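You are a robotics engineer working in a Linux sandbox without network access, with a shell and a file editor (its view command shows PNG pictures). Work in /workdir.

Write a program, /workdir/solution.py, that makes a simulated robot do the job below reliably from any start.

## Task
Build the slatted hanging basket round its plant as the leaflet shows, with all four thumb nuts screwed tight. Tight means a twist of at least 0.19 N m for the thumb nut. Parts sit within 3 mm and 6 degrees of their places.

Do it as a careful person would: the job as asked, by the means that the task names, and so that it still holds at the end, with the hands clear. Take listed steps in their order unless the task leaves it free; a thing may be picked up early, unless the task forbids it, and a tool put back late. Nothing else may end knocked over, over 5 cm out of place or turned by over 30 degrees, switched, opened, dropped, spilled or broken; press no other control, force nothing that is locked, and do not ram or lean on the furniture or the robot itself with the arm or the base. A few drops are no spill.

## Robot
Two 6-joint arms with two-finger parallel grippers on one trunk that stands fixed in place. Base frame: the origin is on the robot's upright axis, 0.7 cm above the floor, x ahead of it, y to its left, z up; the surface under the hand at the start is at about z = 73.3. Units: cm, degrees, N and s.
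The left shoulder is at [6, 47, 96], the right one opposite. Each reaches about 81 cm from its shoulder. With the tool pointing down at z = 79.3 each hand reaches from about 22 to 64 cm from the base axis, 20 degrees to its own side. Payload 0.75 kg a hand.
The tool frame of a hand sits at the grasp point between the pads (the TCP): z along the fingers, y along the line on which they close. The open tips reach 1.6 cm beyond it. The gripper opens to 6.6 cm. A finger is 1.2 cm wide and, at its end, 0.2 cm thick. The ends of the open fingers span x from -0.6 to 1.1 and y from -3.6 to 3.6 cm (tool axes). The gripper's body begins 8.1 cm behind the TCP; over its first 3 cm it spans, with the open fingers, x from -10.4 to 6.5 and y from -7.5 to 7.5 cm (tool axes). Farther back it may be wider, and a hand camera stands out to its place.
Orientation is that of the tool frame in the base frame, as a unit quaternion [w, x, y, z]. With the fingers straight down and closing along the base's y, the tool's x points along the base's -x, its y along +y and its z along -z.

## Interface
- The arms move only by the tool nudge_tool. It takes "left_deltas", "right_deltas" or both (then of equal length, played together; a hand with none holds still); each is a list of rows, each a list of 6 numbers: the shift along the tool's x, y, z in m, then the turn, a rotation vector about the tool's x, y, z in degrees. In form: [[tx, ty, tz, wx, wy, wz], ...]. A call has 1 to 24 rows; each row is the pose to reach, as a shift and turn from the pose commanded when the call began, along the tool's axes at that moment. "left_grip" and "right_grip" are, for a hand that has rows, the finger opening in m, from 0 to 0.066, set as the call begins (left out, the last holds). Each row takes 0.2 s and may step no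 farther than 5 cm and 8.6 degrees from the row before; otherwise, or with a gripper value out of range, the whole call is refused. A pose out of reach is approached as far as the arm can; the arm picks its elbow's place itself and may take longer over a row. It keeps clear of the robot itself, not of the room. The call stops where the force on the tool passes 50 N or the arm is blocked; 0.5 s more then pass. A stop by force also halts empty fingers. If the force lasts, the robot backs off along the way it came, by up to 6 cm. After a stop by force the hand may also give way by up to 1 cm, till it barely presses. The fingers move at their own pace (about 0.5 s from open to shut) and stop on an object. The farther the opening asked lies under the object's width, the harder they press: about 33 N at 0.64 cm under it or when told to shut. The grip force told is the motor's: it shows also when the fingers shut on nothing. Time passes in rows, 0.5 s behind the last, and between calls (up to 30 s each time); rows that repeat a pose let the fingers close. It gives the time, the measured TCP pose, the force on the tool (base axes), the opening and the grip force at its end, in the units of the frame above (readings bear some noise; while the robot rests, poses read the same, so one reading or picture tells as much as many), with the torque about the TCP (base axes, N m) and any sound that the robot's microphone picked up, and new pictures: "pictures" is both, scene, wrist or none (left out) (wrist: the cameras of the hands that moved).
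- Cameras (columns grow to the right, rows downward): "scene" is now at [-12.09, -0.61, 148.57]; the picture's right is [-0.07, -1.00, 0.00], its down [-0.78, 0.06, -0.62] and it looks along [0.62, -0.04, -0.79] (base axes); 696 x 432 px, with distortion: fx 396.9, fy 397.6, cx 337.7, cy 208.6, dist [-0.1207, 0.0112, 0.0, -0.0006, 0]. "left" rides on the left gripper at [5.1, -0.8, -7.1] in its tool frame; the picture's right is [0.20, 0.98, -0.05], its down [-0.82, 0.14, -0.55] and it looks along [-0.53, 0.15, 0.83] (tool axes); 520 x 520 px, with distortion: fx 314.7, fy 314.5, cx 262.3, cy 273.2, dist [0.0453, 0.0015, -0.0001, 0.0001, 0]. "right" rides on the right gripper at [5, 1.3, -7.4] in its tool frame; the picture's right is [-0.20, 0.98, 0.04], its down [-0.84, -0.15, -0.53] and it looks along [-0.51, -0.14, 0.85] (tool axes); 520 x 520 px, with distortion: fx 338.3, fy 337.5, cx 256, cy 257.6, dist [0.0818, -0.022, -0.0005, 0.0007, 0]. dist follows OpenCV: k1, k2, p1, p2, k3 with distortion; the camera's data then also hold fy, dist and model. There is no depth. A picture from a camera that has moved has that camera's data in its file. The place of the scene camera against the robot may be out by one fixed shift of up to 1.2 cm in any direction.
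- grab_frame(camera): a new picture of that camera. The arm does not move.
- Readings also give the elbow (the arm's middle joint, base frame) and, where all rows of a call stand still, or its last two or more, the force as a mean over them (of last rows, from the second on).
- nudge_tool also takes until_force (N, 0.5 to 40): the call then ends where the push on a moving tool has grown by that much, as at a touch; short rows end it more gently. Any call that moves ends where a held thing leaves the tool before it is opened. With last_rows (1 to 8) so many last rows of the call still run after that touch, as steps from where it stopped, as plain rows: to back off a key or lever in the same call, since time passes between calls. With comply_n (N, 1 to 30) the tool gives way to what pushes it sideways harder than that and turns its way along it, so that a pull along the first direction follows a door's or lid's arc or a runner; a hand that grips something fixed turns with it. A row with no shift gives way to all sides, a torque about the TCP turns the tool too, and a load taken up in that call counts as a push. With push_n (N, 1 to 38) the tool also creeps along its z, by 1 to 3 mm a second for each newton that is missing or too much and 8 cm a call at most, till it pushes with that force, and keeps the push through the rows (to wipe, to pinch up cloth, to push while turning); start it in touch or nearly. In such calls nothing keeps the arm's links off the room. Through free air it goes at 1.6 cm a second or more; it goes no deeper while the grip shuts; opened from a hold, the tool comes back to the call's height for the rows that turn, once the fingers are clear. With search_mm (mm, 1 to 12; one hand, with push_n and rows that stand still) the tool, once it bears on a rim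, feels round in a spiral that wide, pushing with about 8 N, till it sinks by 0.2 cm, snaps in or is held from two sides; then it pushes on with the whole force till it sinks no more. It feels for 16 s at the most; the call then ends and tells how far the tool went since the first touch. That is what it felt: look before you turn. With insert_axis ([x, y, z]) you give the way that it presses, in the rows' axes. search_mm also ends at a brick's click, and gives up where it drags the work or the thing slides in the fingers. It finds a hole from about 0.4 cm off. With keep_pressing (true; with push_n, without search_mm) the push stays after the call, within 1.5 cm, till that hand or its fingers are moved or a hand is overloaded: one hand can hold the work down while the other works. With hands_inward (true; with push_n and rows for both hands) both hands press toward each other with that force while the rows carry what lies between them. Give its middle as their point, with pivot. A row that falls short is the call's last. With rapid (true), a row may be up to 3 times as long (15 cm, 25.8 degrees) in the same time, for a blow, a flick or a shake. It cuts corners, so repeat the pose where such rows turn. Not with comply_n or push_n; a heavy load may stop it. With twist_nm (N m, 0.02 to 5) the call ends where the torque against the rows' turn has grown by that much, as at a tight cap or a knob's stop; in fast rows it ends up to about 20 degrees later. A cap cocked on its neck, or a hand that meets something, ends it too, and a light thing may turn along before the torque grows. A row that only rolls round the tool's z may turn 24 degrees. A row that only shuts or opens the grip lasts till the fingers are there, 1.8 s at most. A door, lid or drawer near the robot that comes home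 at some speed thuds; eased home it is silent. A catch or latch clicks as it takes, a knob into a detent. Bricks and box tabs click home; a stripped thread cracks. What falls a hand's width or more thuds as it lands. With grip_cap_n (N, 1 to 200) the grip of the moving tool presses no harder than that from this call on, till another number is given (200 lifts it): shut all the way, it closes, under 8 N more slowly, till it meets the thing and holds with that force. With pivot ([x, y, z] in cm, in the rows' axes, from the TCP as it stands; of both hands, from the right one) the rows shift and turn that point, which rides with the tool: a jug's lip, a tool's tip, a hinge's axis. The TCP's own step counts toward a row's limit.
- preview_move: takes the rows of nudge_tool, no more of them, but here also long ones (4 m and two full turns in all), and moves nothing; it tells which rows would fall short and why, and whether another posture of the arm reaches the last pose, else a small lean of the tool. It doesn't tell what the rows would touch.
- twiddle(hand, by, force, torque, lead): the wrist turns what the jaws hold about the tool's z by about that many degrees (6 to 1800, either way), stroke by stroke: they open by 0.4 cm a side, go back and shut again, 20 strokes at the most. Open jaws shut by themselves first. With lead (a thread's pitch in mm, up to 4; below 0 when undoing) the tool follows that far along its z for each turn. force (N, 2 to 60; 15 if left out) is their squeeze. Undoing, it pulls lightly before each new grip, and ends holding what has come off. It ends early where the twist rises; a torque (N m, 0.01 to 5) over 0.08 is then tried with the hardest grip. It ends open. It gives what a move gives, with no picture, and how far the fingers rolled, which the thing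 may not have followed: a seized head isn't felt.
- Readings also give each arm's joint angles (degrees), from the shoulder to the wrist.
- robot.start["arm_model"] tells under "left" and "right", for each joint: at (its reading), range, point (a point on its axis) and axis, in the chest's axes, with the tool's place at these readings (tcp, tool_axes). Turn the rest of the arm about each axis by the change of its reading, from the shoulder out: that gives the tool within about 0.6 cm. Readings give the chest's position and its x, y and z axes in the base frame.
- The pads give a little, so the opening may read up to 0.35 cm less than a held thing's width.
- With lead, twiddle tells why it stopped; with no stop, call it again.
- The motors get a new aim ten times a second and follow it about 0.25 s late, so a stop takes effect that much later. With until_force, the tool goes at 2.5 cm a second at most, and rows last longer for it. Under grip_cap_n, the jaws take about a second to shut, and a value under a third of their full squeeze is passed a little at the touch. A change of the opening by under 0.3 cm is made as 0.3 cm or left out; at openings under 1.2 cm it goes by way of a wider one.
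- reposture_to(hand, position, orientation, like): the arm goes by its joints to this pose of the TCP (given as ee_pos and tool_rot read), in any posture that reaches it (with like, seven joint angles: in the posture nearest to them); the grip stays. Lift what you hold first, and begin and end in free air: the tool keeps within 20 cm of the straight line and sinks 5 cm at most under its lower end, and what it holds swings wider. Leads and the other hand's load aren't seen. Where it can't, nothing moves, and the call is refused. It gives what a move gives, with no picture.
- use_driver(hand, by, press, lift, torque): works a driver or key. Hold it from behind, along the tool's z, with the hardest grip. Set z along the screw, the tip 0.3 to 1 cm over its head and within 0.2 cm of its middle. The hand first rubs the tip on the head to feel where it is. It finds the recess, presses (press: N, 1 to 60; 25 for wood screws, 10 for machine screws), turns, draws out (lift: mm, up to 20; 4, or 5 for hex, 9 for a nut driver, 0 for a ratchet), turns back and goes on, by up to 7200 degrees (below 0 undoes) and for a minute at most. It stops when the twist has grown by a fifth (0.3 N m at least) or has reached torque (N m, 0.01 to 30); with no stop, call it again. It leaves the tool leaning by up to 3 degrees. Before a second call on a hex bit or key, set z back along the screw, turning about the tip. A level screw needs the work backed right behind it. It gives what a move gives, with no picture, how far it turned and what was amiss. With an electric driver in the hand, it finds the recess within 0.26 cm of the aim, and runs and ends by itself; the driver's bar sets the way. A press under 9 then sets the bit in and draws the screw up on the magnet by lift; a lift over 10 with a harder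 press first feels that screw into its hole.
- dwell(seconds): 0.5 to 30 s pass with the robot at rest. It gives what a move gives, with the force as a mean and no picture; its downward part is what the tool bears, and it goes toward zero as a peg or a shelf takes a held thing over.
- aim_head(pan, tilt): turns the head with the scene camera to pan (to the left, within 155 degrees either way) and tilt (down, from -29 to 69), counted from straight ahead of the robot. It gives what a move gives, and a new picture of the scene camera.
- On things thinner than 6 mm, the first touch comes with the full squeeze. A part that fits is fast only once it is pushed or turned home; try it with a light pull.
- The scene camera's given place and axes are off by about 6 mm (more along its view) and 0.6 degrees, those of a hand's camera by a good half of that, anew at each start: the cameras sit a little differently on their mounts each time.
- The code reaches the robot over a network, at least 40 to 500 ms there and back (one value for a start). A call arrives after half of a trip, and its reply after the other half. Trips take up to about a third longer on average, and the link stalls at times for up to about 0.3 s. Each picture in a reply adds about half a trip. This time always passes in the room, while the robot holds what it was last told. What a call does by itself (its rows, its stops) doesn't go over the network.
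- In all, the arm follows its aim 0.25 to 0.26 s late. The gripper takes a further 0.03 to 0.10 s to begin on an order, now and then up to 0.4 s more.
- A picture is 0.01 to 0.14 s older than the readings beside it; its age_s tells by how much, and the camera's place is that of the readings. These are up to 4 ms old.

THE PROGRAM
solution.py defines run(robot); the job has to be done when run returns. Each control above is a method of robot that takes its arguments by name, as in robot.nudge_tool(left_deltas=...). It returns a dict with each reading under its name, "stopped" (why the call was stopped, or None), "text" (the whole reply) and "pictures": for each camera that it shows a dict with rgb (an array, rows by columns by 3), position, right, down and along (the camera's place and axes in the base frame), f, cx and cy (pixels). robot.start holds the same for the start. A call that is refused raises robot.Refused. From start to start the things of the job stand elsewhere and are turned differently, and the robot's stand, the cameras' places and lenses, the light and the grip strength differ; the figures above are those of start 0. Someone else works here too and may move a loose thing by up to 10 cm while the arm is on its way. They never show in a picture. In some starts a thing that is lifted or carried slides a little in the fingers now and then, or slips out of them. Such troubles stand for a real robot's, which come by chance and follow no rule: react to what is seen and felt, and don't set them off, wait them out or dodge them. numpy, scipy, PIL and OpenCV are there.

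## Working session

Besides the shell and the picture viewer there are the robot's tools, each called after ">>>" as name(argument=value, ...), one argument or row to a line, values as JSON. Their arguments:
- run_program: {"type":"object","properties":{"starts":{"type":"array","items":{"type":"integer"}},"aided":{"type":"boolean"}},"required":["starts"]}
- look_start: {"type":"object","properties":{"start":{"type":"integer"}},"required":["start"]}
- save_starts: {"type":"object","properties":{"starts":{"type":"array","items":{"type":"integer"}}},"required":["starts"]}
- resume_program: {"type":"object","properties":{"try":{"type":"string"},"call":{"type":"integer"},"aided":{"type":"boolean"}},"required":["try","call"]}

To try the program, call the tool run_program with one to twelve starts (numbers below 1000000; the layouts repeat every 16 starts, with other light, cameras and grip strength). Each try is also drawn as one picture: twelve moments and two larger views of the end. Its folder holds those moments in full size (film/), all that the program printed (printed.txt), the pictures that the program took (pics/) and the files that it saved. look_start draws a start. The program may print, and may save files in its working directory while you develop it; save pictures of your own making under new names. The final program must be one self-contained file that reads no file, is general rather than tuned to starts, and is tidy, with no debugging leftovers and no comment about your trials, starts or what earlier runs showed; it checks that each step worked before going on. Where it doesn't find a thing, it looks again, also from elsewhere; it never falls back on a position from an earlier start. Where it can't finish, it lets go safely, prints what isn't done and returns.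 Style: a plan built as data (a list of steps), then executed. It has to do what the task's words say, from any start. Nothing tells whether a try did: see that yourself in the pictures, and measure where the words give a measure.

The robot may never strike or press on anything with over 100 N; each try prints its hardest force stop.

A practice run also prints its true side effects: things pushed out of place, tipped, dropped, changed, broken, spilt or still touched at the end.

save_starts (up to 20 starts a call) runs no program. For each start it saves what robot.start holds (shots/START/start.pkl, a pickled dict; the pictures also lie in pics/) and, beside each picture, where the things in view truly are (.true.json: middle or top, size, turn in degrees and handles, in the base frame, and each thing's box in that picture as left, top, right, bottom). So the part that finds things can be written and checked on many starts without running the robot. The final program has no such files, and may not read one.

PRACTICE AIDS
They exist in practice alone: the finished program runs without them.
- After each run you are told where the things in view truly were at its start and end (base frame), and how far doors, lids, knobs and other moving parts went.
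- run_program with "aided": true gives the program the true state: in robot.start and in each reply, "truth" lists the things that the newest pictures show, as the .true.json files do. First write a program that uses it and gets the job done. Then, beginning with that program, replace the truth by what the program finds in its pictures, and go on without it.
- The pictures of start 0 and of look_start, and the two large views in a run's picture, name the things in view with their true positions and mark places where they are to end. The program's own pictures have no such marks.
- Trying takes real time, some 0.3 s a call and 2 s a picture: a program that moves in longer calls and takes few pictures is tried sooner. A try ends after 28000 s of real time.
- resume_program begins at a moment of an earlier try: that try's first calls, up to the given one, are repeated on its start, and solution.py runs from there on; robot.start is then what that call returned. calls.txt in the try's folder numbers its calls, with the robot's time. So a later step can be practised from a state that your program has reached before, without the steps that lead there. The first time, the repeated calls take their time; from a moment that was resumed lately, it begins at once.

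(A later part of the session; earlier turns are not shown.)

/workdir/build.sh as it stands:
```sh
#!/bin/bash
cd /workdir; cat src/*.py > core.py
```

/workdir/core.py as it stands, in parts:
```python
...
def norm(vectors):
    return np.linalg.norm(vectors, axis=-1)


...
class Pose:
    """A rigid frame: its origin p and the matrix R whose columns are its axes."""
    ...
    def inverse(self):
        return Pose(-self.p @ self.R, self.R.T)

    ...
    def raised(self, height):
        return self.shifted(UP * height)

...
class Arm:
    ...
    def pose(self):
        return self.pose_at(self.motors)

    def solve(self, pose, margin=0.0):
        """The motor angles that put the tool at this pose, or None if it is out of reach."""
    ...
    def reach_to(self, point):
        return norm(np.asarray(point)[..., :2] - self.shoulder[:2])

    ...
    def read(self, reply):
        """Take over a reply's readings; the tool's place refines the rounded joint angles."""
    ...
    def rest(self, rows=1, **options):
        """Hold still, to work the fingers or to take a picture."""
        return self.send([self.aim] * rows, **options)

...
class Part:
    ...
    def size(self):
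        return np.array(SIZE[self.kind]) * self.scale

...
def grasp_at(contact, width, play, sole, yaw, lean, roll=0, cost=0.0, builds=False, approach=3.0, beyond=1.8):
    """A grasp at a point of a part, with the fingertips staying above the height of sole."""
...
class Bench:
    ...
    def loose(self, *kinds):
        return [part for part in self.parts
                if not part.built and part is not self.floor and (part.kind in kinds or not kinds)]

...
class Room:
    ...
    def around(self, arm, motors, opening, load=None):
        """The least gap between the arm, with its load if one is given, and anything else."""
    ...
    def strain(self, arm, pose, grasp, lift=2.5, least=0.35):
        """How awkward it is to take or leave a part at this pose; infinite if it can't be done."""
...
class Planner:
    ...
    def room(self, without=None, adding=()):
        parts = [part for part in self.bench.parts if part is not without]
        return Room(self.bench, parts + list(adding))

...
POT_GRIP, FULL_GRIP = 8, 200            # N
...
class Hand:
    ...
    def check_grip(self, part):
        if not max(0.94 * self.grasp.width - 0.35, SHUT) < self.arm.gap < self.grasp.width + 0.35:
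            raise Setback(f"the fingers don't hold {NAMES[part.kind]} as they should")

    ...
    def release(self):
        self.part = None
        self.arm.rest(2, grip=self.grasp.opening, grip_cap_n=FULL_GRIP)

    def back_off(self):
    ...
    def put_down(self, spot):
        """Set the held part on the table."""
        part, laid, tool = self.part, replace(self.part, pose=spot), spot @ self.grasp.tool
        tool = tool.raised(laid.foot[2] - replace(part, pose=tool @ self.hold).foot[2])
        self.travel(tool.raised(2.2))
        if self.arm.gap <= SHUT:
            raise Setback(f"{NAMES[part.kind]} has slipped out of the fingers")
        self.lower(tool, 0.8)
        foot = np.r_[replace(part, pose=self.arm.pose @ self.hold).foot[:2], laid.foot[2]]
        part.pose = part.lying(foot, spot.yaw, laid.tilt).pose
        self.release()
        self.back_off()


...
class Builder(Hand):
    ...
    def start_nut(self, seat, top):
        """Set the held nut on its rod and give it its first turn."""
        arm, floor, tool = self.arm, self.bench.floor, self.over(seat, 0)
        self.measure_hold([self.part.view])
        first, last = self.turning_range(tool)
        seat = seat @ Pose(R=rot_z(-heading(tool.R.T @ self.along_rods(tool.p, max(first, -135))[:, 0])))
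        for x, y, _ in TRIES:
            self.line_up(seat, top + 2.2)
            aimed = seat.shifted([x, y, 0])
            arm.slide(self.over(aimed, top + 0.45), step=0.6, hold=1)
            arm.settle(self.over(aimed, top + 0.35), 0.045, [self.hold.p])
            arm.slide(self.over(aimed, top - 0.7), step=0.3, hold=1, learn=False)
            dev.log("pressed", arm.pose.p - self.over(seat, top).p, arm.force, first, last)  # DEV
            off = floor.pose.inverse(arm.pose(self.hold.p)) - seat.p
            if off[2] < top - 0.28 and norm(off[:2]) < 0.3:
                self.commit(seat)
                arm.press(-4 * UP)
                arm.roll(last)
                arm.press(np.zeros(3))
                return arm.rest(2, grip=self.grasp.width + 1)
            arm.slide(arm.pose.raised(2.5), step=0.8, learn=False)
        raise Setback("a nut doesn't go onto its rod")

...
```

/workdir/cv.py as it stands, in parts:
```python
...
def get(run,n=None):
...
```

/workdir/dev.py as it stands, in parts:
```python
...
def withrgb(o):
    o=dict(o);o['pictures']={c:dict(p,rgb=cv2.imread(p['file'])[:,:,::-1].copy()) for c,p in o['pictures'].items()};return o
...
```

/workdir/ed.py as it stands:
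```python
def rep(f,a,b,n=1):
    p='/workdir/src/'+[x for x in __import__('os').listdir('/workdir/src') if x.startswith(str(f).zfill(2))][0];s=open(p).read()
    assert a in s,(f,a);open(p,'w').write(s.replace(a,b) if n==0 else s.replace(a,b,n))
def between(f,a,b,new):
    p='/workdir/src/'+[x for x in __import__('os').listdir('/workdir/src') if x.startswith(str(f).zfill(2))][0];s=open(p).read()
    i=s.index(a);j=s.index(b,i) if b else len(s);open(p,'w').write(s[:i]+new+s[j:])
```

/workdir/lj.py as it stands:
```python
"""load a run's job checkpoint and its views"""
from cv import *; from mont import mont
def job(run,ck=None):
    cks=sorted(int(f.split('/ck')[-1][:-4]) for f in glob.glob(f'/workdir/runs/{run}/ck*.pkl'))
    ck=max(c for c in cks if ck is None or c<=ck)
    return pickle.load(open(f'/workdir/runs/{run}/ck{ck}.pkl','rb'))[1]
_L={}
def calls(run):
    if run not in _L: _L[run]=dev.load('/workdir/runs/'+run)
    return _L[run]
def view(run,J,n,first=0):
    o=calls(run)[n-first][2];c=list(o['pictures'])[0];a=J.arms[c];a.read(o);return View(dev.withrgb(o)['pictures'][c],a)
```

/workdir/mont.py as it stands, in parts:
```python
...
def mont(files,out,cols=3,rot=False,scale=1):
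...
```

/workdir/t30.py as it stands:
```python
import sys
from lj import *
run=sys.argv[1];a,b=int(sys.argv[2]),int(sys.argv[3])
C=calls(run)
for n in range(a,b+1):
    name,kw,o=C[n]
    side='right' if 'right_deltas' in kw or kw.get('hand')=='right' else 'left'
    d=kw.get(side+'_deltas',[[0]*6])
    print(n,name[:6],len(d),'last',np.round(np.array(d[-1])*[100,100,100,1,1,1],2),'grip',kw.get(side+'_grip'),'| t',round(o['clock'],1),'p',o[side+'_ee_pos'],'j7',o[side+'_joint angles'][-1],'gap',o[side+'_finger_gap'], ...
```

View /workdir/runs/037_start167/film.png

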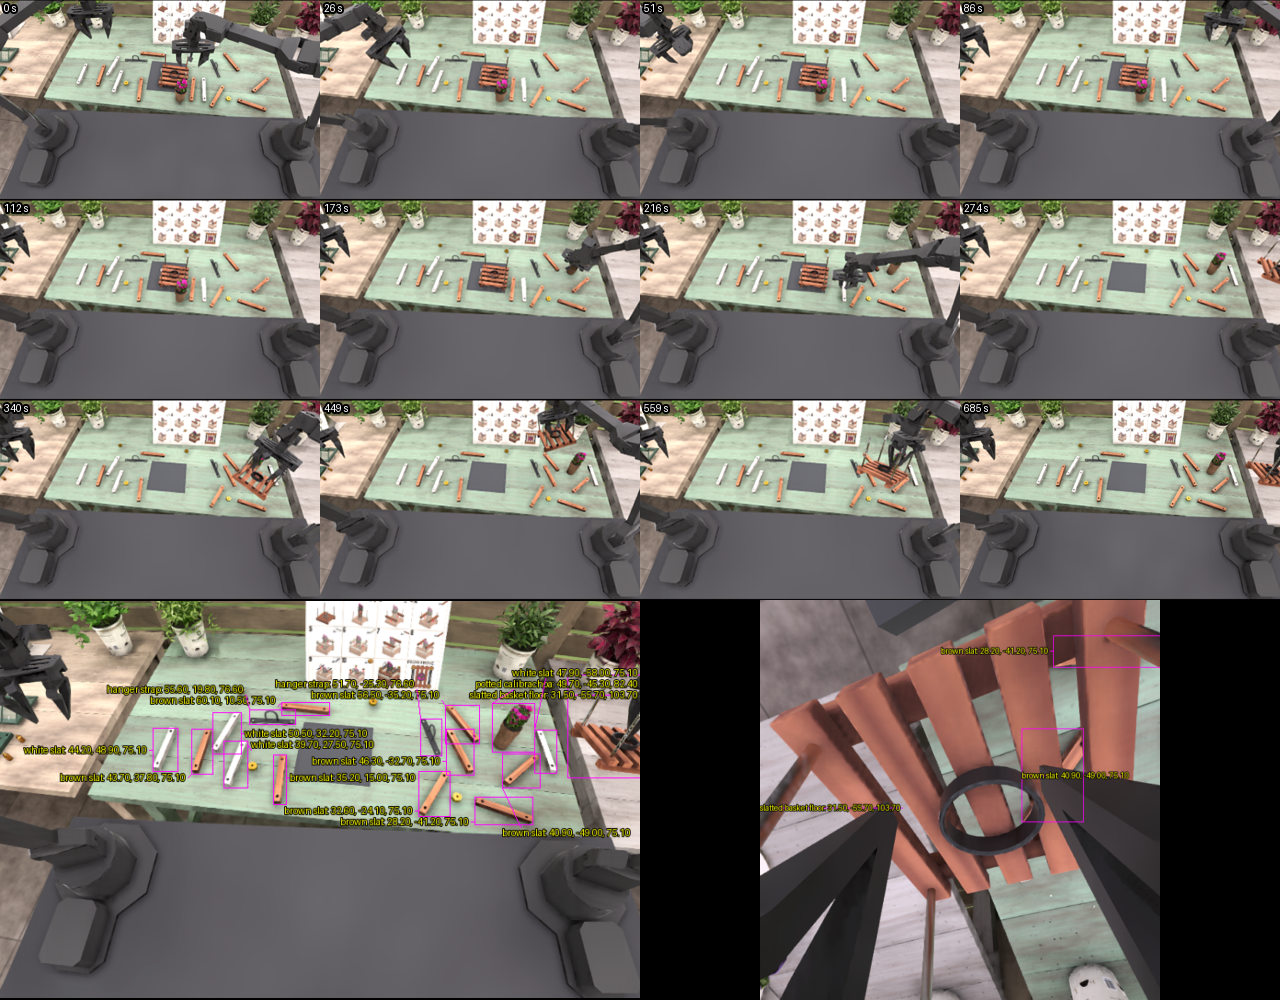

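```bash
cd /workdir && python t30.py 037_start167 105 118 | cut -c1-250; ls runs/037_start167/pics | grep -E "right.png" | sed -n 22,40p | tr '\n' ' '; python - <<'EOF'
from lj import *
C=calls('037_start167')
print(C[110][2]['text'])
ims=[dev.withrgb(C[n][2])['pictures']['right']['rgb'][...,::-1].copy() for n in (105,109,136,140,150,276) if 'right' in C[n][2]['pictures']]
mont(ims,'tmp/m.jpg',3,scale=.8)
EOF
```

```text
105 nudge_ 10 last [-3.17 -0.48  9.31 -0.08  0.32  0.41] grip 0.066 | t 249.8 p [43.65, -3.81, 83.12] j7 -34.4 gap 6.58 gf 0.0 F [2.3, 2.3, 2.3] T [-0.11, 0.05, 0.0]  []
106 nudge_ 6 last [-0.31 -0.38  3.82  0.36 -0.53  0.24] grip None | t 251.7 p [43.64, -3.25, 78.85] j7 -34.4 gap 6.58 gf 0.0 F [-5.1, -7.1, 0.8] T [-0.16, 0.07, 0.0]  []
107 nudge_ 2 last [-0.36 -0.32 -0.82  0.83 -0.83 -0.15] grip None | t 252.6 p [43.75, -3.07, 78.92] j7 -34.4 gap 6.58 gf 0.1 F [-4.2, -3.9, 0.3] T [-0.11, 0.13, 0.0]  []
108 nudge_ 2 last [0. 0. 0. 0. 0. 0.] grip 0.0 | t 253.8 p [43.75, -3.07, 78.93] j7 -34.4 gap 4.89 gf 32.6 F [-3.9, -3.9, -0.1] T [-0.03, 0.03, -0.03]  []
109 nudge_ 4 last [-0.55  0.18 -3.44  0.25 -0.39 -0.2 ] grip None | t 255.1 p [43.53, -3.39, 80.2] j7 -34.0 gap 4.89 gf 32.4 F [1.5, 0.9, -5.3] T [0.06, -0.09, -0.02]  []
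110 nudge_ 12 last [11.82  4.25 -0.74  2.71 -0.39 16.09] grip None | t 258.0 p [37.4, -13.47, 80.98] j7 -22.9 gap 0.0 gf 25.7 F [0.7, 1.6, 0.5] T [-0.08, 0.11, 0.0] stopped in row 9 (right hand): the held thing left []
111 nudge_ 2 last [-0.83 -0.12 -1.24  0.43 -1.75 -0.05] grip None | t 258.9 p [37.48, -13.35, 81.11] j7 -22.9 gap 0.0 gf 26.5 F [-1.4, -1.0, -2.1] T [0.06, -0.07, 0.04]  []
112 nudge_ 2 last [0. 0. 0. 0. 0. 0.] grip 0.066 | t 264.7 p [37.49, -13.33, 81.13] j7 -22.9 gap 5.41 gf 0.0 F [-0.4, -1.3, -3.9] T [-0.08, -0.03, 0.0]  []
113 nudge_ 3 last [-1.    0.13 -4.08  0.27 -1.24 -0.24] grip None | t 265.8 p [37.48, -13.24, 84.51] j7 -22.5 gap 5.41 gf 0.1 F [-0.7, -0.6, -6.0] T [-0.02, -0.06, 0.01]  []
114 repost 1 last [0 0 0 0 0 0] grip None | t 266.6 p [37.41, -13.33, 84.18] j7 -22.4 gap 5.41 gf 0.0 F [0.4, -0.1, -1.7] T [-0.07, 0.02, -0.03]  []
115 nudge_ 20 last [ 28.34 -15.99 -24.37   2.43   5.29  64.25] grip None | t 271.2 p [38.91, -48.96, 102.49] j7 -5.2 gap 5.41 gf 0.1 F [5.4, -0.4, -1.5] T [0.02, -0.05, 0.0]  []
116 nudge_ 10 last [ 9.21 -9.86 -1.98 -1.13  3.66 30.26] grip None | t 273.7 p [29.51, -59.05, 104.72] j7 1.7 gap 5.41 gf 0.0 F [4.0, -1.5, -1.4] T [-0.02, -0.06, -0.02]  []
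117 nudge_ 10 last [ -8.89 -14.32  -0.59  -9.89   0.91  51.55] grip 0.066 | t 276.3 p [44.03, 51.14, 103.43] j7 -27.1 gap 6.6 gf 0.0 F [-1.7, 0.4, -0.5] T [0.05, 0.14, 0.0]  []
118 nudge_ 12 last [ -6.6  -15.1   -2.73   5.07  -0.58  69.24] grip 0.066 | t 279.3 p [44.31, 34.68, 104.33] j7 -75.1 gap 6.6 gf 0.0 F [-5.1, 1.6, -2.4] T [-0.02, -0.11, 0.03]  []
067_right.png 075_right.png 089_right.png 090_right.png 098_right.png 109_right.png 110_right.png 117_right.png 131_right.png 132_right.png 136_right.png 169_right.png 170_right.png 171_right.png 172_right.png 173_right.png 174_right.png 176_right.png 177_right.png clock: 258.0
left_ee_pos: [29.66, 59.55, 104.03]
left_tool_rot: [-0.069, -0.242, 0.968, -0.016]
left_force: [-1.4, 0.7, -0.5]
left_ft_torque: [0.0, -0.08, 0.03]
left_finger_gap: 6.6
left_gripper_force: 0.1
left_joint angles: [-27.9, -11.7, 0.0, 107.1, 0.0, 92.8, 0.1]
left_elbow: [5.81, 46.9, 126.61]
right_ee_pos: [37.4, -13.47, 80.98]
right_tool_rot: [0.041, -0.52, 0.851, 0.057]
right_force: [0.7, 1.6, 0.5]
right_ft_torque: [-0.08, 0.11, 0.0]
right_finger_gap: 0.0
right_gripper_force: 25.7
right_joint angles: [44.6, 29.7, 0.0, 97.9, 7.2, 46.5, -22.9]
right_elbow: [20.3, -32.89, 119.1]
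right joints allow a turn about the tool's z of: [190.0, -150.0]
chest position: [-0.02, -0.02, 95.99]
chest axes: [[1.0, 0.0, 0.0], [0.0, 1.0, 0.0], [0.0, 0.0, 1.0]]
head pan, tilt: [2.6, 60.2]
stopped in row 9 (right hand): the held thing left the tool; the commanded pose is now the measured one
```

View /workdir/tmp/m.jpg

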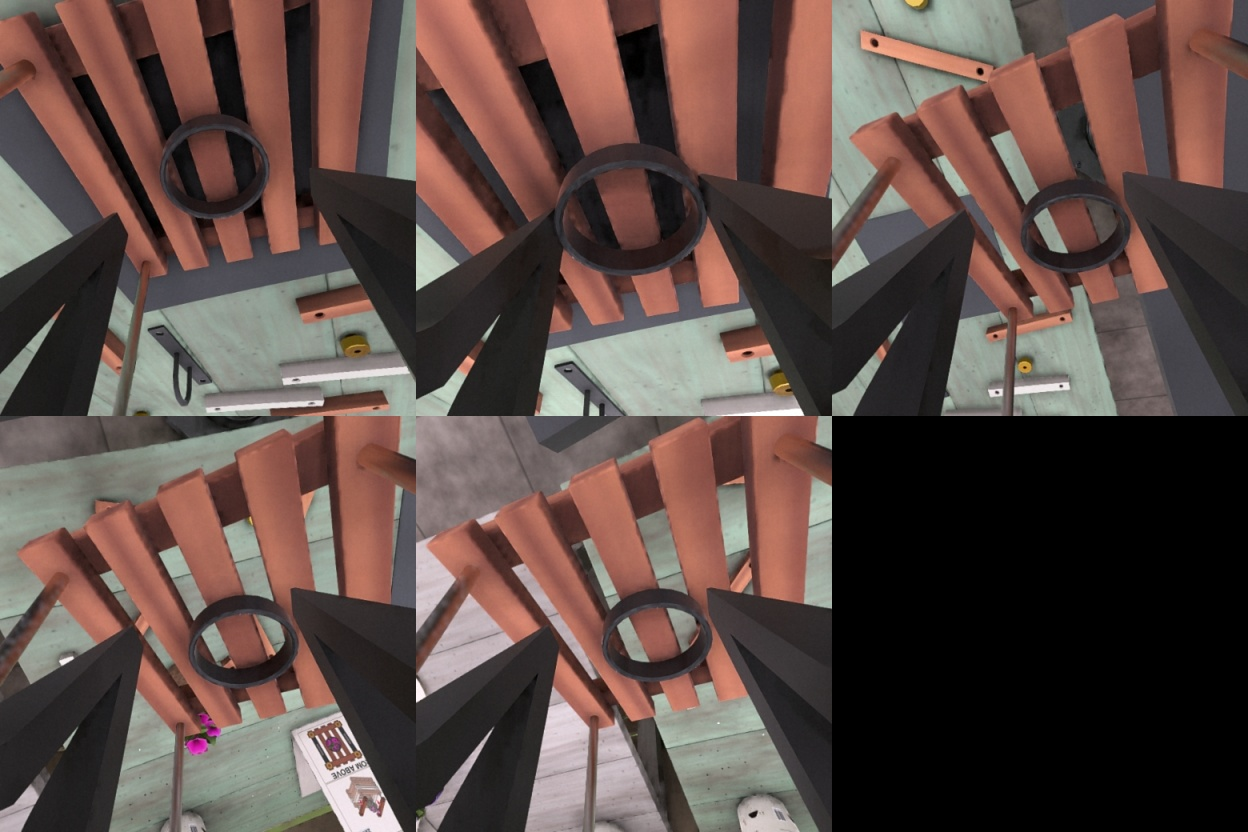

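```bash
cd /workdir && grep -n -B12 -A3 "nut isn't on its rod" runs/037_start169/log.txt | cut -c1-170; tail -22 runs/037_start169/log.txt | cut -c1-150; echo; grep -n -B6 -A8 "nut isn't on its rod" runs/037_start173/log.txt | cut -c1-170
```

```text
428-[1088] TAKE nut [30.5  -0.43 74.43] 1.24 0.0 drop 1.24
429-[1093] look nut share 0.97 [0.02 0.21 0.12] [0. 0. 0.] z 74.54
430-[1094] look nut share 0.92 [-0.03  0.01  0.04] [0. 0. 0.] z 74.58
431-[1102] at grasp [-0.01  0.09 -0.  ] [ 0.7  1.5 -0.7]
432-[1103] gap 2.53 2.54
433-[1104] hold nut share 0.96 [ 0.08  0.01 -0.15] [-0.13  0.04 -0.  ]
434-[1107] hold nut share 0.91 [ 0.03 -0.01 -0.04] [0.06 0.05 0.  ]
435-[1107] basket 0.7 [-0.07 -0.09  0.03] [ 0.16 -0.53  0.02]
436-[1115] pressed [ 0.19 -0.01 -0.29] [ 0.9 -0.7 10.7] -160 160
437-[1119] === STEP 23 screw nut 3 tight t 2302.2 real 2425
438-[1120] basket 0.74 [ 0.04  0.08 -0.06] [-0.04 -0.1  -0.01]
439-[1120] nut nut share 0.26 [ 0.06 -0.06 -0.43] [0. 0. 0.]
440:[1120] !!! SETBACK Setback("a nut isn't on its rod")
441-[1163] find basket 1 0.74 [ 0.1   0.02 -0.02] -0.02
442-[1163] bench 74.43 1.03 pbbbbbbbbwwwwssnnnfn
443-[1166] basket 0.7 [-0.03 -0.01  0.05] [ 0.07 -0.22 -0.1 ]
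[1350] nut nut share 0.75 [ 0.   -0.01  0.03] [0. 0. 0.]
[1367] stroke [ 0.04  0.02 -0.   -0.    0.03  0.05  0.04  0.1   0.03  0.09  0.06  0.06  0.09  0.17] [-1.8  1.5 10.5] [-0.33  0.04 -0.29] w 16
[1369] basket 0.69 [ 0.38 -0.03 -0.05] [-0.04 -0.22  0.31]
[1369] nut nut share 0.89 [ 0.06  0.04 -0.19] [0. 0. 0.]
[1379] stroke [0.15 0.18 0.27 0.3  0.4 ] [-0.4 -1.5 10.7] [ 0.03 -0.02 -0.28] w 17
[1381] basket 0.61 [-0.03 -0.02 -0.1 ] [ 0.03 -0.06 -0.36]
[1381] nut nut share 0.78 [ 0.06  0.04 -0.05] [0. 0. 0.]
[1383] TIGHT 0.31 -0.05
[1383] === STEP 24 start nut 4 on its rod t 2829.9 real 3014
[1383] !!! SETBACK Setback('no hand can bring a nut to its seat')
[1426] find basket 1 0.73 [ 0.11  0.06 -0.  ] 0.07
[1426] bench 74.43 1.03 pbbbbbbbbwwwwssnnnfn
[1426] !!! SETBACK Setback('no hand can bring a nut to its seat')
[1468] find basket 1 0.74 [ 0.14  0.05 -0.02] 0.09
[1468] bench 74.43 1.03 pbbbbbbbbwwwwssnnnfn
[1468] !!! SETBACK Setback('no hand can bring a nut to its seat')
[1510] find basket 1 0.8 [0.05 0.06 0.  ] 0.24
[1510] bench 74.43 1.03 pbbbbbbbbwwwwssnnnfn
[1510] !!! SETBACK Setback('no hand can bring a nut to its seat')
[1552] find basket 1 0.71 [0.13 0.03 0.  ] 0.12
[1552] bench 74.43 1.03 pbbbbbbbbwwwwssnnnfn
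[1552] !!! SETBACK Setback('no hand can bring a nut to its seat')

393-[912] stroke [-0.02 -0.03 -0.05  0.05  0.   -0.01  0.    0.01 -0.    0.02  0.12  0.17] [-0.8  0.9 10.1] [-0.17 -0.1  -0.17] w 16
394-[914] basket 0.77 [ 0.14  0.1  -0.  ] [-0.25 -0.49 -0.2 ]
395-[914] nut nut share 0.85 [ 0.07  0.09 -0.09] [0. 0. 0.]
396-[924] stroke [0.22 0.23 0.28 0.32 0.23] [ 3.3  3.3 12.1] [ 0.08 -0.17 -0.37] w 20
397-[926] basket 0.64 [ 0.15  0.11 -0.01] [ 0.   -0.07 -0.44]
398-[926] nut nut share 0.41 [0.1  0.16 0.21] [0. 0. 0.]
399:[926] !!! SETBACK Setback("a nut isn't on its rod")
400-[969] find basket 1 0.73 [-0.21 -0.12 -0.1 ] -0.15
401-[969] bench 74.37 1.04 pbbbbbbbbwwwwssnnfnn
402-[972] basket 0.73 [-0.36 -0.   -0.07] [-0.11 -0.62 -0.2 ]
403-[975] basket 0.71 [ 0.05  0.06 -0.05] [-0.21 -0.51  0.25]
404-[975] nut nut share 0.83 [ 0.07  0.07 -0.08] [0. 0. 0.]
405-[977] TIGHT 0.25 -0.08
406-[977] === STEP 22 start nut 3 on its rod t 1972.3 real 2058
407-[977] TAKE nut [ 55.59 -26.61  74.19] 1.53 0.0 drop 1.25
```

View /workdir/runs/037_start169/film.png

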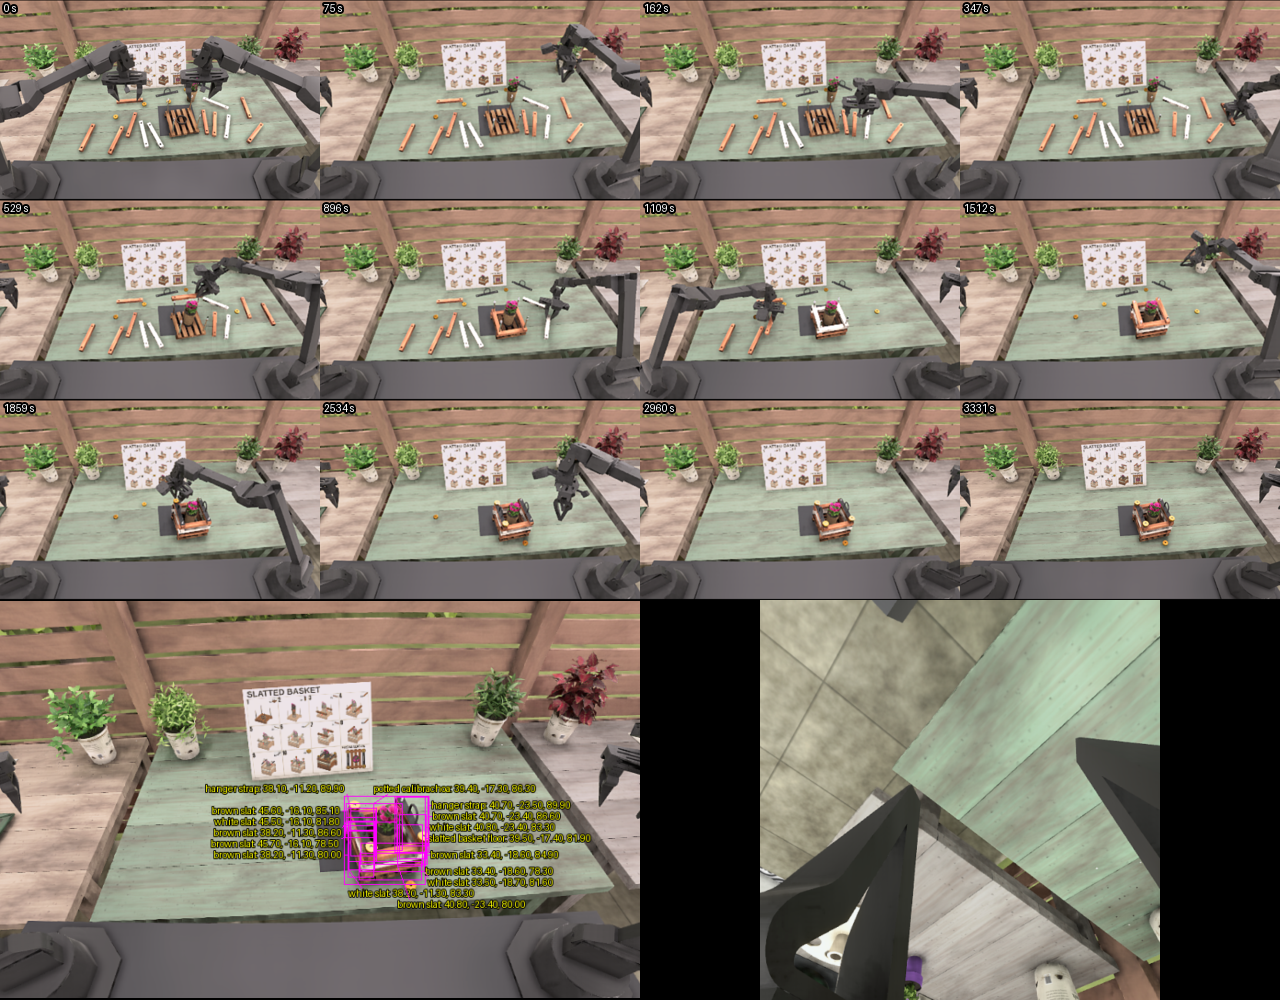

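```bash
cd /workdir; grep -h "pressed" runs/03[467]*/log.txt | sed 's/[][]/ /g' | awk '{printf "%.2f/%.2f/%.0f ", sqrt($3*$3+$4*$4), $5, $8}' | fold -w 200; echo; python t30.py 037_start169 1112 1120 | cut -c1-230; python - <<'EOF'
from lj import *
C=calls('037_start169')
ims=[dev.withrgb(C[n][2])['pictures']['right']['rgb'][...,::-1].copy() for n in (1107,1120)]
ims+=[cv2.imread(f'runs/037_start169/d/{f}.jpg') for f in('1107_hold','1107_basket0','1107_basket1','1120_basket0')]
mont(ims,'tmp/m.jpg',3,scale=1)
J=job('037_start169');B=J.bench
n=B.loose('nut')[0];print(n.pose.p,n.tilt,B.floor.pose.inverse(n.pose.p),B.floor.scale,B.floor.pose.p,B.floor.pose.yaw)
EOF
```

```text
0.04/-0.74/2 0.04/-0.83/2 0.04/-0.79/1 0.10/-0.88/3 0.04/-0.47/14 0.05/-0.73/4 0.06/-0.78/1 0.06/-0.60/0 0.07/-0.64/5 0.31/-0.17/19 0.09/-0.64/0 0.10/-0.60/4 0.03/-0.57/1 0.02/-0.77/7 0.05/-0.64/0 0.0
6/-0.73/5 0.07/-0.69/1 0.05/-0.73/2 0.02/-0.66/2 0.09/-0.68/2 0.04/-0.70/4 0.06/-0.62/4 0.03/-0.62/6 0.07/-0.69/2 0.06/-0.61/2 0.14/-0.70/1 0.14/-0.81/12 0.12/-0.30/12 0.06/-0.54/2 0.07/-0.80/2 0.03/-
0.67/2 0.25/-0.22/12 0.04/-0.78/1 0.12/-0.45/6 0.12/-0.78/1 0.04/-0.77/3 0.05/-0.62/3 0.05/-0.56/6 0.04/-0.66/2 0.08/-0.63/3 0.30/-0.05/18 0.08/-0.64/2 0.05/-0.56/5 0.06/-0.62/5 0.17/-0.72/2 0.00/-0.7
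3/2 0.03/-0.76/0 0.10/-0.81/0 0.16/-0.82/1 0.05/-0.85/2 0.02/-0.64/1 0.04/-0.81/3 0.07/-0.27/5 0.07/-0.60/1 0.11/-0.55/2 0.01/-0.74/2 0.11/-0.64/4 0.10/-0.68/6 0.04/-0.70/7 0.33/-0.10/22 0.11/-0.72/2 
0.13/-0.75/4 0.04/-0.70/1 0.08/-0.26/8 0.27/-0.22/16 0.07/-0.66/2 0.07/-0.72/2 0.03/-0.71/1 0.04/-0.63/2 0.02/-0.56/9 0.06/-0.60/3 0.04/-0.60/9 0.04/-0.75/2 0.08/-0.36/9 0.22/-0.28/11 0.03/-0.74/7 0.0
6/-0.91/3 0.07/-0.67/1 0.12/-0.80/7 0.09/-0.83/2 0.05/-0.32/6 0.02/-0.66/4 0.06/-0.55/9 0.03/-0.50/10 0.04/-0.65/4 0.07/-0.73/0 0.03/-0.65/1 0.03/-0.65/2 0.01/-0.79/6 0.03/-0.60/2 0.02/-0.67/2 0.28/-0
.22/13 0.01/-0.71/2 0.04/-0.72/4 0.08/-0.71/6 0.06/-0.66/8 0.04/-0.65/11 0.11/-0.71/2 0.04/-0.79/2 0.06/-0.72/2 0.02/-0.69/1 0.06/-0.82/2 0.07/-0.63/5 0.05/-0.70/10 0.02/-0.79/12 0.08/-0.63/3 0.04/-0.
20/12 0.05/-0.27/18 0.18/-0.11/19 0.14/-0.13/19 0.08/-0.26/16 0.10/-0.22/18 0.06/-0.72/2 0.03/-0.74/6 0.06/-0.69/2 0.07/-0.53/1 0.05/-0.83/2 0.31/-0.20/13 0.03/-0.30/11 0.19/-0.29/11 0.11/-0.73/2 0.08
/-0.70/2 0.10/-0.58/7 0.06/-0.64/2 0.01/-0.71/1 0.03/-0.61/6 0.12/-0.58/5 0.20/-0.59/12 0.11/-0.71/5 0.03/-0.69/2 0.18/-0.73/2 0.06/-0.60/2 0.07/-0.71/2 0.04/-0.61/6 0.07/-0.61/7 0.04/-0.61/1 0.05/-0.
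65/6 
1112 nudge_ 2 last [ 0.14  0.18 -0.01 -0.17 -0.02 -0.25] grip None | t 2291.0 p [34.57, -24.89, 91.77] j7 -135.3 gap 2.53 gf 32.9 F [-1.0, 0.1, -2.4] T [0.09, -0.08, -0.01]  []
1113 nudge_ 2 last [ 0.01 -0.07  0.89 -0.7  -0.55 -0.02] grip None | t 2292.2 p [34.67, -24.93, 91.74] j7 -135.4 gap 2.53 gf 33.2 F [-1.8, -2.1, -0.1] T [-0.06, 0.13, 0.01]  []
1114 nudge_ 2 last [-0.14 -0.07 -0.82  0.55  0.78 -0.22] grip None | t 2293.4 p [34.58, -24.85, 91.7] j7 -135.1 gap 2.53 gf 33.7 F [-0.6, 0.3, -2.2] T [0.13, -0.06, -0.04]  []
1115 nudge_ 5 last [-0.02  0.39  2.13 -0.55 -1.19  0.6 ] grip None | t 2295.1 p [34.81, -24.87, 91.06] j7 -135.3 gap 2.53 gf 33.0 F [0.9, -0.7, 10.7] T [-0.1, 0.17, 0.01]  []
1116 nudge_ 2 last [ 0.19 -0.16 -1.08  0.46  0.88 -0.52] grip None | t 2296.3 p [34.82, -24.87, 91.06] j7 -135.6 gap 2.51 gf 32.8 F [0.7, 0.9, 3.9] T [0.12, 0.0, -0.01]  []
1117 nudge_ 13 last [  0.    0.    0.    0.    0.  -64.7] grip None | t 2299.7 p [34.79, -24.96, 91.13] j7 159.0 gap 2.51 gf 33.1 F [1.0, 0.2, -0.4] T [-0.01, 0.05, 0.01]  []
1118 nudge_ 2 last [ 0.09  0.06 -0.46 -0.19  0.47 -0.98] grip None | t 2300.8 p [34.8, -24.97, 91.13] j7 158.9 gap 2.51 gf 32.8 F [-0.8, -0.6, -2.2] T [0.08, -0.04, -0.04]  []
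1119 nudge_ 2 last [0. 0. 0. 0. 0. 0.] grip 0.035439114163476046 | t 2302.2 p [34.81, -24.99, 91.12] j7 158.9 gap 3.52 gf 0.1 F [-0.3, 0.4, -2.6] T [0.06, -0.03, -0.05]  []
1120 nudge_ 2 last [0. 0. 0. 0. 0. 0.] grip 0.035439114163476046 | t 2303.5 p [34.81, -24.99, 91.12] j7 158.9 gap 3.52 gf 0.0 F [-0.4, 0.3, -2.1] T [0.04, -0.06, -0.03]  []
[ 29.54 -23.37  74.49] 0 [-11.    -3.85  -0.06] 1.0341103318486198 [ 39.5  -17.33  74.51] 11.957637354962065
```

View /workdir/tmp/m.jpg

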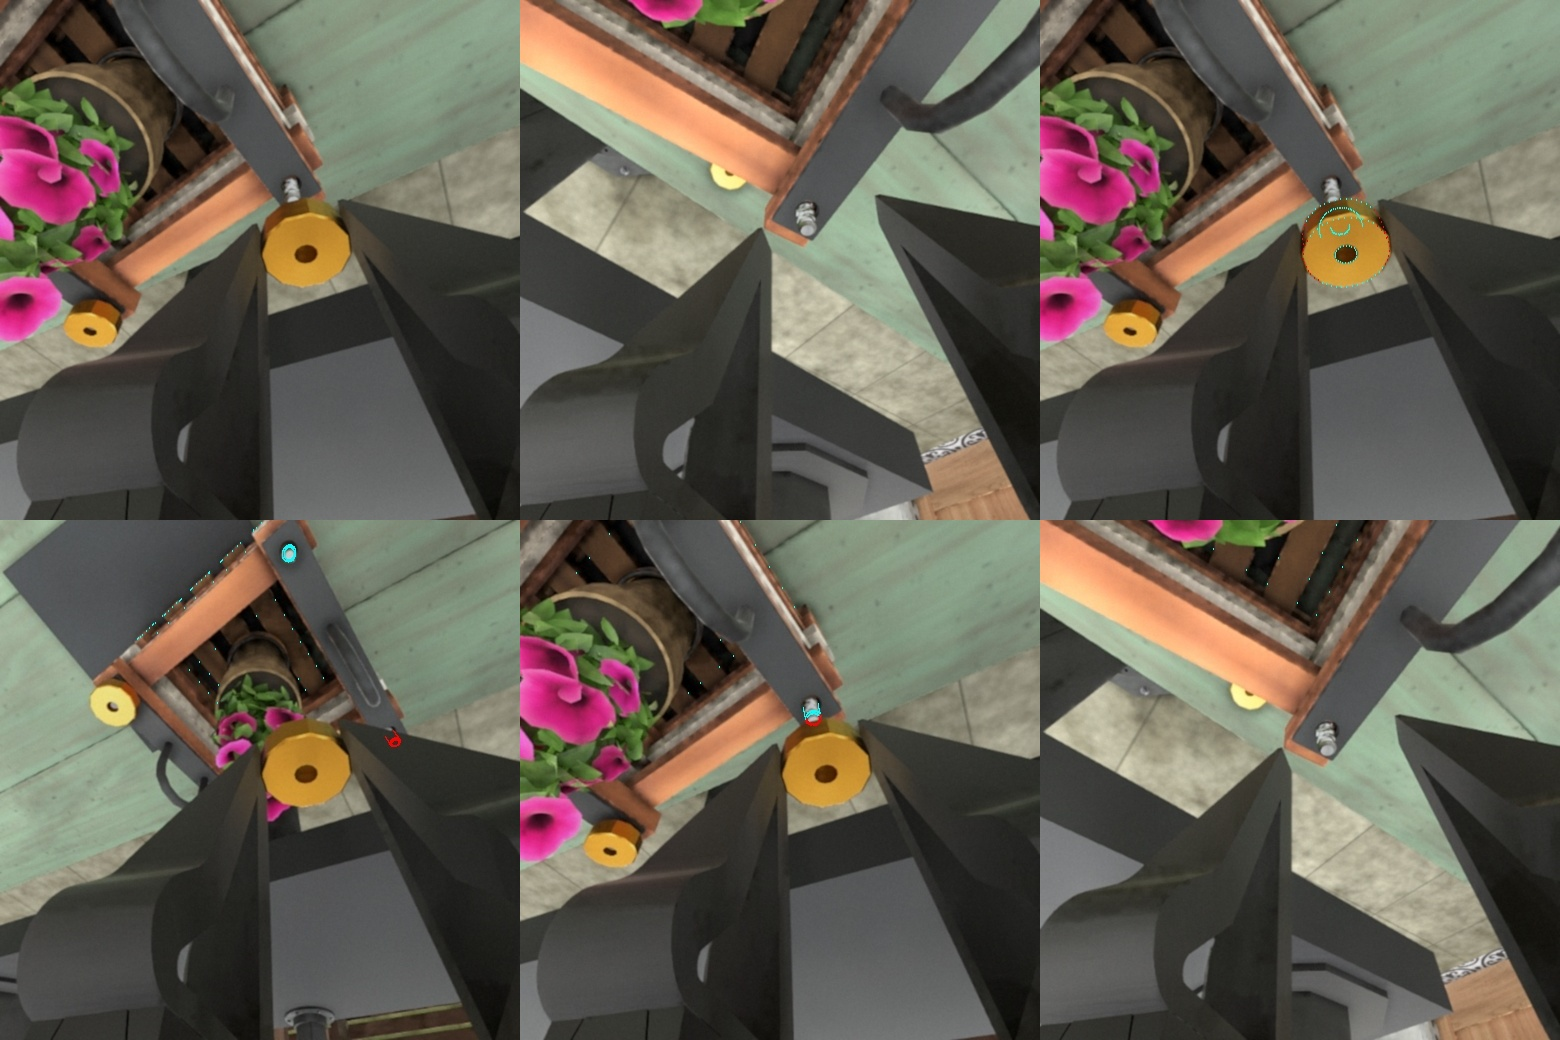

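```bash
cd /workdir && cat > t49.py <<'EOF'
from lj import *
import re
def arrs(l): return [np.array(x.split(),float) for x in re.findall(r'\[([-0-9. e]+)\]',l)]
rows=[]
for d in sorted(glob.glob('runs/03[467]*')):
    run=d[5:];L=open(d+'/log.txt').read().split('\n')
    for i,l in enumerate(L):
        if ' pressed ' in l:
            a=arrs(l);n=int(a[0][0]);C=calls(run);s='right' if 'right_deltas' in C[n][1] else 'left'
            acc='STEP' in L[i+1]
            z=[C[n+k][2][s+'_ee_pos'][2]-C[n][2][s+'_ee_pos'][2]+a[1][2] for k in range(5)]
            nut=next((x for x in L[i+1:i+5] if 'nut nut' in x),'')
            top=float(next(x for x in L[i::-1] if 'TAKE' in x).split()[-1])
            if acc: rows.append((z[3],f"{run} {n} off {norm(a[1][:2]):.2f} F {a[2][2]:.0f} z {np.array(z)} F2 {C[n+2][2][s+'_force'][2]} seen {arrs(nut)[1][2]-top if nut else 9:.2f} {nut.split()[4] if nut else ''}"))
    import lj;lj._L.clear()
rows.sort(reverse=True)
for r in rows[:22]+rows[-3:]: print(r[1])
EOF
python t49.py
```

```text
037_start169 1115 off 0.19 F 11 z [-0.29 -0.29 -0.22 -0.22 -0.23] F2 -0.4 seen -1.67 0.26
036_start155 835 off 0.22 F 11 z [-0.28 -0.31 -0.3  -0.31 -0.31] F2 3.7 seen -0.71 0.83
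036_start158 1103 off 0.05 F 6 z [-0.32 -0.33 -0.32 -0.32 -0.32] F2 -0.3 seen -0.59 0.84
037_start169 940 off 0.03 F 11 z [-0.3  -0.33 -0.34 -0.33 -0.33] F2 0.3 seen -0.82 0.83
034_start127 493 off 0.12 F 12 z [-0.3  -0.33 -0.4  -0.41 -0.41] F2 -0.7 seen -0.64 0.85
034_start131 825 off 0.12 F 6 z [-0.45 -0.45 -0.46 -0.45 -0.45] F2 -1.7 seen -0.83 0.85
036_start85 1064 off 0.03 F 10 z [-0.5  -0.49 -0.51 -0.5  -0.5 ] F2 -5.5 seen -0.65 0.87
034_start116 498 off 0.04 F 14 z [-0.47 -0.45 -0.51 -0.51 -0.51] F2 -4.4 seen -0.72 0.87
037_start164 1113 off 0.07 F 1 z [-0.53 -0.54 -0.54 -0.53 -0.53] F2 -1.2 seen -0.67 0.85
036_start122 700 off 0.11 F 2 z [-0.55 -0.58 -0.56 -0.53 -0.53] F2 0.2 seen -0.71 0.93
034_start127 636 off 0.06 F 2 z [-0.54 -0.55 -0.53 -0.54 -0.54] F2 -1.3 seen -0.72 0.87
037_start161 918 off 0.02 F 1 z [-0.69 -0.69 -0.81 -0.56 -0.55] F2 -1.8 seen -0.79 0.91
036_start85 908 off 0.06 F 9 z [-0.55 -0.54 -0.56 -0.56 -0.56] F2 -3.3 seen -0.59 0.87
037_start170 746 off 0.10 F 7 z [-0.58 -0.58 -0.58 -0.58 -0.58] F2 -3.2 seen -0.74 0.8
034_start85 788 off 0.05 F 6 z [-0.56 -0.56 -0.59 -0.59 -0.59] F2 -2.8 seen -0.58 0.88
037_start173 992 off 0.06 F 2 z [-0.6  -0.6  -0.6  -0.61 -0.61] F2 0.5 seen -0.69 0.85
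037_start172 949 off 0.20 F 12 z [-0.59 -0.6  -0.6  -0.61 -0.64] F2 -1.4 seen -0.72 0.87
037_start175 569 off 0.04 F 6 z [-0.61 -0.62 -0.61 -0.62 -0.62] F2 -2.6 seen -0.76 0.78
036_start151 866 off 0.06 F 3 z [-0.6  -0.61 -0.61 -0.62 -0.62] F2 -4.6 seen -0.73 0.94
037_start172 787 off 0.12 F 5 z [-0.58 -0.59 -0.62 -0.62 -0.62] F2 -3.3 seen -0.59 0.93
036_start112 867 off 0.05 F 5 z [-0.56 -0.56 -0.63 -0.63 -0.63] F2 1.7 seen -0.70 0.89
037_start162 1355 off 0.08 F 3 z [-0.63 -0.63 -0.63 -0.63 -0.62] F2 -4.5 seen -0.82 0.84
034_start113 983 off 0.10 F 3 z [-0.88 -0.88 -0.94 -0.94 -0.94] F2 0.5 seen -0.87 0.85
037_start169 756 off 0.05 F 2 z [-0.83 -0.82 -0.95 -1.   -1.08] F2 -2.9 seen -0.89 0.85
036_start155 1315 off 0.06 F 3 z [-0.91 -0.93 -1.04 -1.05 -1.05] F2 2.5 seen -0.97 0.93
```

```bash
cd /workdir && python - <<'EOF'
from ed import *
rep(85,"if off[2] < top - 0.28 and norm(off[:2]) < 0.3:","if off[2] < top - 0.45 and norm(off[:2]) < 0.3:")
rep(80,'''        self.part = None
        self.arm.rest(2, grip=self.grasp.opening, grip_cap_n=FULL_GRIP)
''','''        """Open the fingers; only half as far if their backs wedge against something."""
        self.part, closed = None, self.arm.gap
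        self.arm.rest(2, grip=self.grasp.opening, grip_cap_n=FULL_GRIP)
        if self.arm.gap < self.grasp.opening - 0.2:
            self.arm.rest(2, grip=(closed + self.arm.gap) / 2)
''')
EOF
./build.sh; cat > t50.py <<'EOF'
from lj import *
J=job('037_start169');B=J.bench;P=J.planner;n=B.loose('nut')[0];room=P.room(n)
for arm in P.arms:
    res=[]
    for yaw in range(0,360,5):
        for lean in range(-48,56,4):
            g=grasp_at(np.array([0,0,1.05])*n.scale,n.size[1],.5,.45-abs(lean)/250,yaw,lean);t=n.pose@g.tool
            st=[arm.solve(s,margin=3) for s in (t,t.raised(2.5),t@Pose([0,0,-3]))]
            if all(s is not None for s in st): res.append((round(min(room.around(arm,s,g.opening) for s in st),2),yaw,lean))
    print(arm.side,sorted(res,reverse=True)[:14])
EOF
python t50.py; cat > t51.py <<'EOF'
from lj import *
import re,lj
for d in sorted(glob.glob('runs/03[04-9]*')+glob.glob('runs/04*')):
    run=d[5:]
    if not os.path.exists(d+'/log.txt'): continue
    L=open(d+'/log.txt').read().split('\n')
    for i,l in enumerate(L):
        if 'left the tool' in l or 'slipped out' in l or 'slid in' in l or "don't hold" in l:
            n=int(l[1:l.index(']')]);C=calls(run)
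            if n>=len(C): continue
            s='right' if 'right_deltas' in C[n][1] else 'left'
            t=next((x for x in L[i::-1] if 'TAKE' in x or 'MOVE' in x),'')
            g=max(k for k in range(n+1) if C[k][1].get(s+'_grip')==0)
            try: B=job(run,n).bench
            except Exception as e: continue
            p=np.array(C[n][2][s+'_ee_pos'])
            print(run,n,' '.join(t.split()[1:4])[:18],l.split('Setback')[1][-42:-2] if 'left the' not in l else 'left','| height %.0f from basket %.0f from pick %.0f'%(p[2]-B.height,np.abs(B.floor.pose.inverse(p)[:2]).max(),norm(p[:2]-C[g][2][s+'_ee_pos'][:2])))
    lj._L.clear()
EOF
python t51.py
```

```text
left []
right [(np.float64(0.49), 265, -48), (np.float64(0.42), 40, 12), (np.float64(0.37), 265, -44), (np.float64(0.37), 85, 44), (np.float64(0.29), 35, 12), (np.float64(0.28), 260, -36), (np.float64(0.28), 80, 36), (np.float64(0.27), 265, -40), (np.float64(0.27), 85, 40), (np.float64(0.2), 270, -48), (np.float64(0.2), 260, -32), (np.float64(0.2), 80, 32), (np.float64(0.2), 45, 12), (np.float64(0.18), 255, -28)]
030_start102 104 TAKE brown [ ('a brown slat has slid in the fingers | height 17 from basket 5 from pick 33
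030_start80 88 MOVE left brown left | height 13 from basket 1 from pick 1
030_start80 869 MOVE left nut left | height 11 from basket 21 from pick 37
030_start80 930 MOVE left nut  fingers don't hold a nut as they should | height 4 from basket 23 from pick 4
030_start80 932 MOVE left nut  fingers don't hold a nut as they should | height 4 from basket 23 from pick 4
030_start80 934 MOVE left nut  fingers don't hold a nut as they should | height 4 from basket 23 from pick 3
030_start80 936 MOVE left nut  fingers don't hold a nut as they should | height 4 from basket 23 from pick 4
030_start80 938 MOVE left nut  fingers don't hold a nut as they should | height 4 from basket 23 from pick 3
030_start80 940 MOVE left nut  fingers don't hold a nut as they should | height 4 from basket 23 from pick 4
030_start80 942 MOVE left nut  fingers don't hold a nut as they should | height 4 from basket 23 from pick 4
030_start80 944 MOVE left nut  fingers don't hold a nut as they should | height 4 from basket 23 from pick 3
030_start82 476 TAKE brown [30.78 left | height 5 from basket 13 from pick 0
030_start85 790 TAKE nut [ left | height 5 from basket 24 from pick 1
034_start117 275 TAKE white [ left | height 4 from basket 46 from pick 0
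034_start120 694 TAKE nut [ left | height 14 from basket 4 from pick 0
034_start120 733 TAKE nut [ left | height 14 from basket 3 from pick 1
034_start121 700 TAKE nut [ left | height 16 from basket 6 from pick 1
034_start121 749 TAKE nut [ left | height 16 from basket 5 from pick 1
034_start122 256 TAKE white [51.85 left | height 22 from basket 10 from pick 12
034_start125 744 TAKE nut [ left | height 15 from basket 7 from pick 1
034_start131 710 TAKE nut [ left | height 15 from basket 5 from pick 0
034_start131 761 TAKE nut [ left | height 15 from basket 6 from pick 1
036_start144 537 TAKE brown [29.03 left | height 15 from basket 18 from pick 0
036_start144 703 TAKE brown [32.4 left | height 17 from basket 9 from pick 8
036_start146 528 TAKE brown [30.67 left | height 4 from basket 14 from pick 0
036_start155 395 MOVE left brown left | height 4 from basket 57 from pick 0
036_start155 1007 MOVE left nut left | height 9 from basket 59 from pick 0
036_start85 252 MOVE right brown left | height 9 from basket 24 from pick 5
037_start150 100 TAKE brown [ left | height 13 from basket 35 from pick 0
037_start150 370 TAKE white [ left | height 19 from basket 35 from pick 0
037_start162 54 MOVE left brown left | height 4 from basket 33 from pick 34
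037_start162 235 TAKE brown [38.05 left | height 18 from basket 13 from pick 3
037_start167 110 MOVE right white left | height 6 from basket 12 from pick 12
037_start169 268 TAKE brown [ left | height 15 from basket 36 from pick 0
037_start173 607 TAKE nut [ left | height 5 from basket 53 from pick 0
```

```bash
cd /workdir && cat > t52.py <<'EOF'
from lj import *
import sys
J=job(sys.argv[1]);B=J.bench;P=J.planner;s=B.floor.scale;B.parts=[p for p in B.parts if p.built or p is B.floor];room=P.room()
print(sys.argv[1],B.floor.pose.p,B.floor.pose.yaw)
def ok(n,G): return any(room.strain(a,n.pose,g)<np.inf for a in P.arms if a.reach_to(n.pose.p)<76 for g in G)
w=2.46*s
extra=[grasp_at(np.array([0,0,1.15])*s,w,.45,0.1,yaw,lean,roll,beyond=.5) for roll in (0,-14,14,-26,26) for lean in (-48,-36,-24,-12,0,12,24,36,48) for yaw in range(5,360,15)]
for dx in np.arange(14,-15,-2):
    row=''
    for dy in np.arange(14,-15,-1):
        p=np.r_[B.floor.pose([dx,dy,0])[:2],B.height];n=Part('nut',Pose(p),s)
        row+='#' if max(abs(dx),abs(dy))<7.5*s+1.2 else '.' if ok(n,n.grasps) else '+' if ok(n,extra) else 'X'
    print(row)
EOF
time (python t52.py 037_start169 > tmp/a.txt & python t52.py 037_start131 > tmp/b.txt; wait); paste tmp/a.txt tmp/b.txt
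```

```text
037_start169 [ 39.5  -17.33  74.51] 11.957637354962065	037_start131 [ 44.22 -28.57  73.53] 176.14485158594368
.........+++.................	.............................
.........+++++...............	.............................
......++XXXXX++.X++++........	.............................
......#################......	......#################......
......#################......	......#################......
......#################......	......#################......
......#################......	......#################......
......#################......	......#################......
......#################......	......#################......
......#################......	......#################......
......#################......	......#################......
.....+#################......	......#################......
.....++XXXXXXXXX++++++.......	....................+++......
.......++XXXXXX++............	.............................
....++++........++...........	.............................
real	1m32.295s
user	1m43.029s
sys	0m12.956s
```

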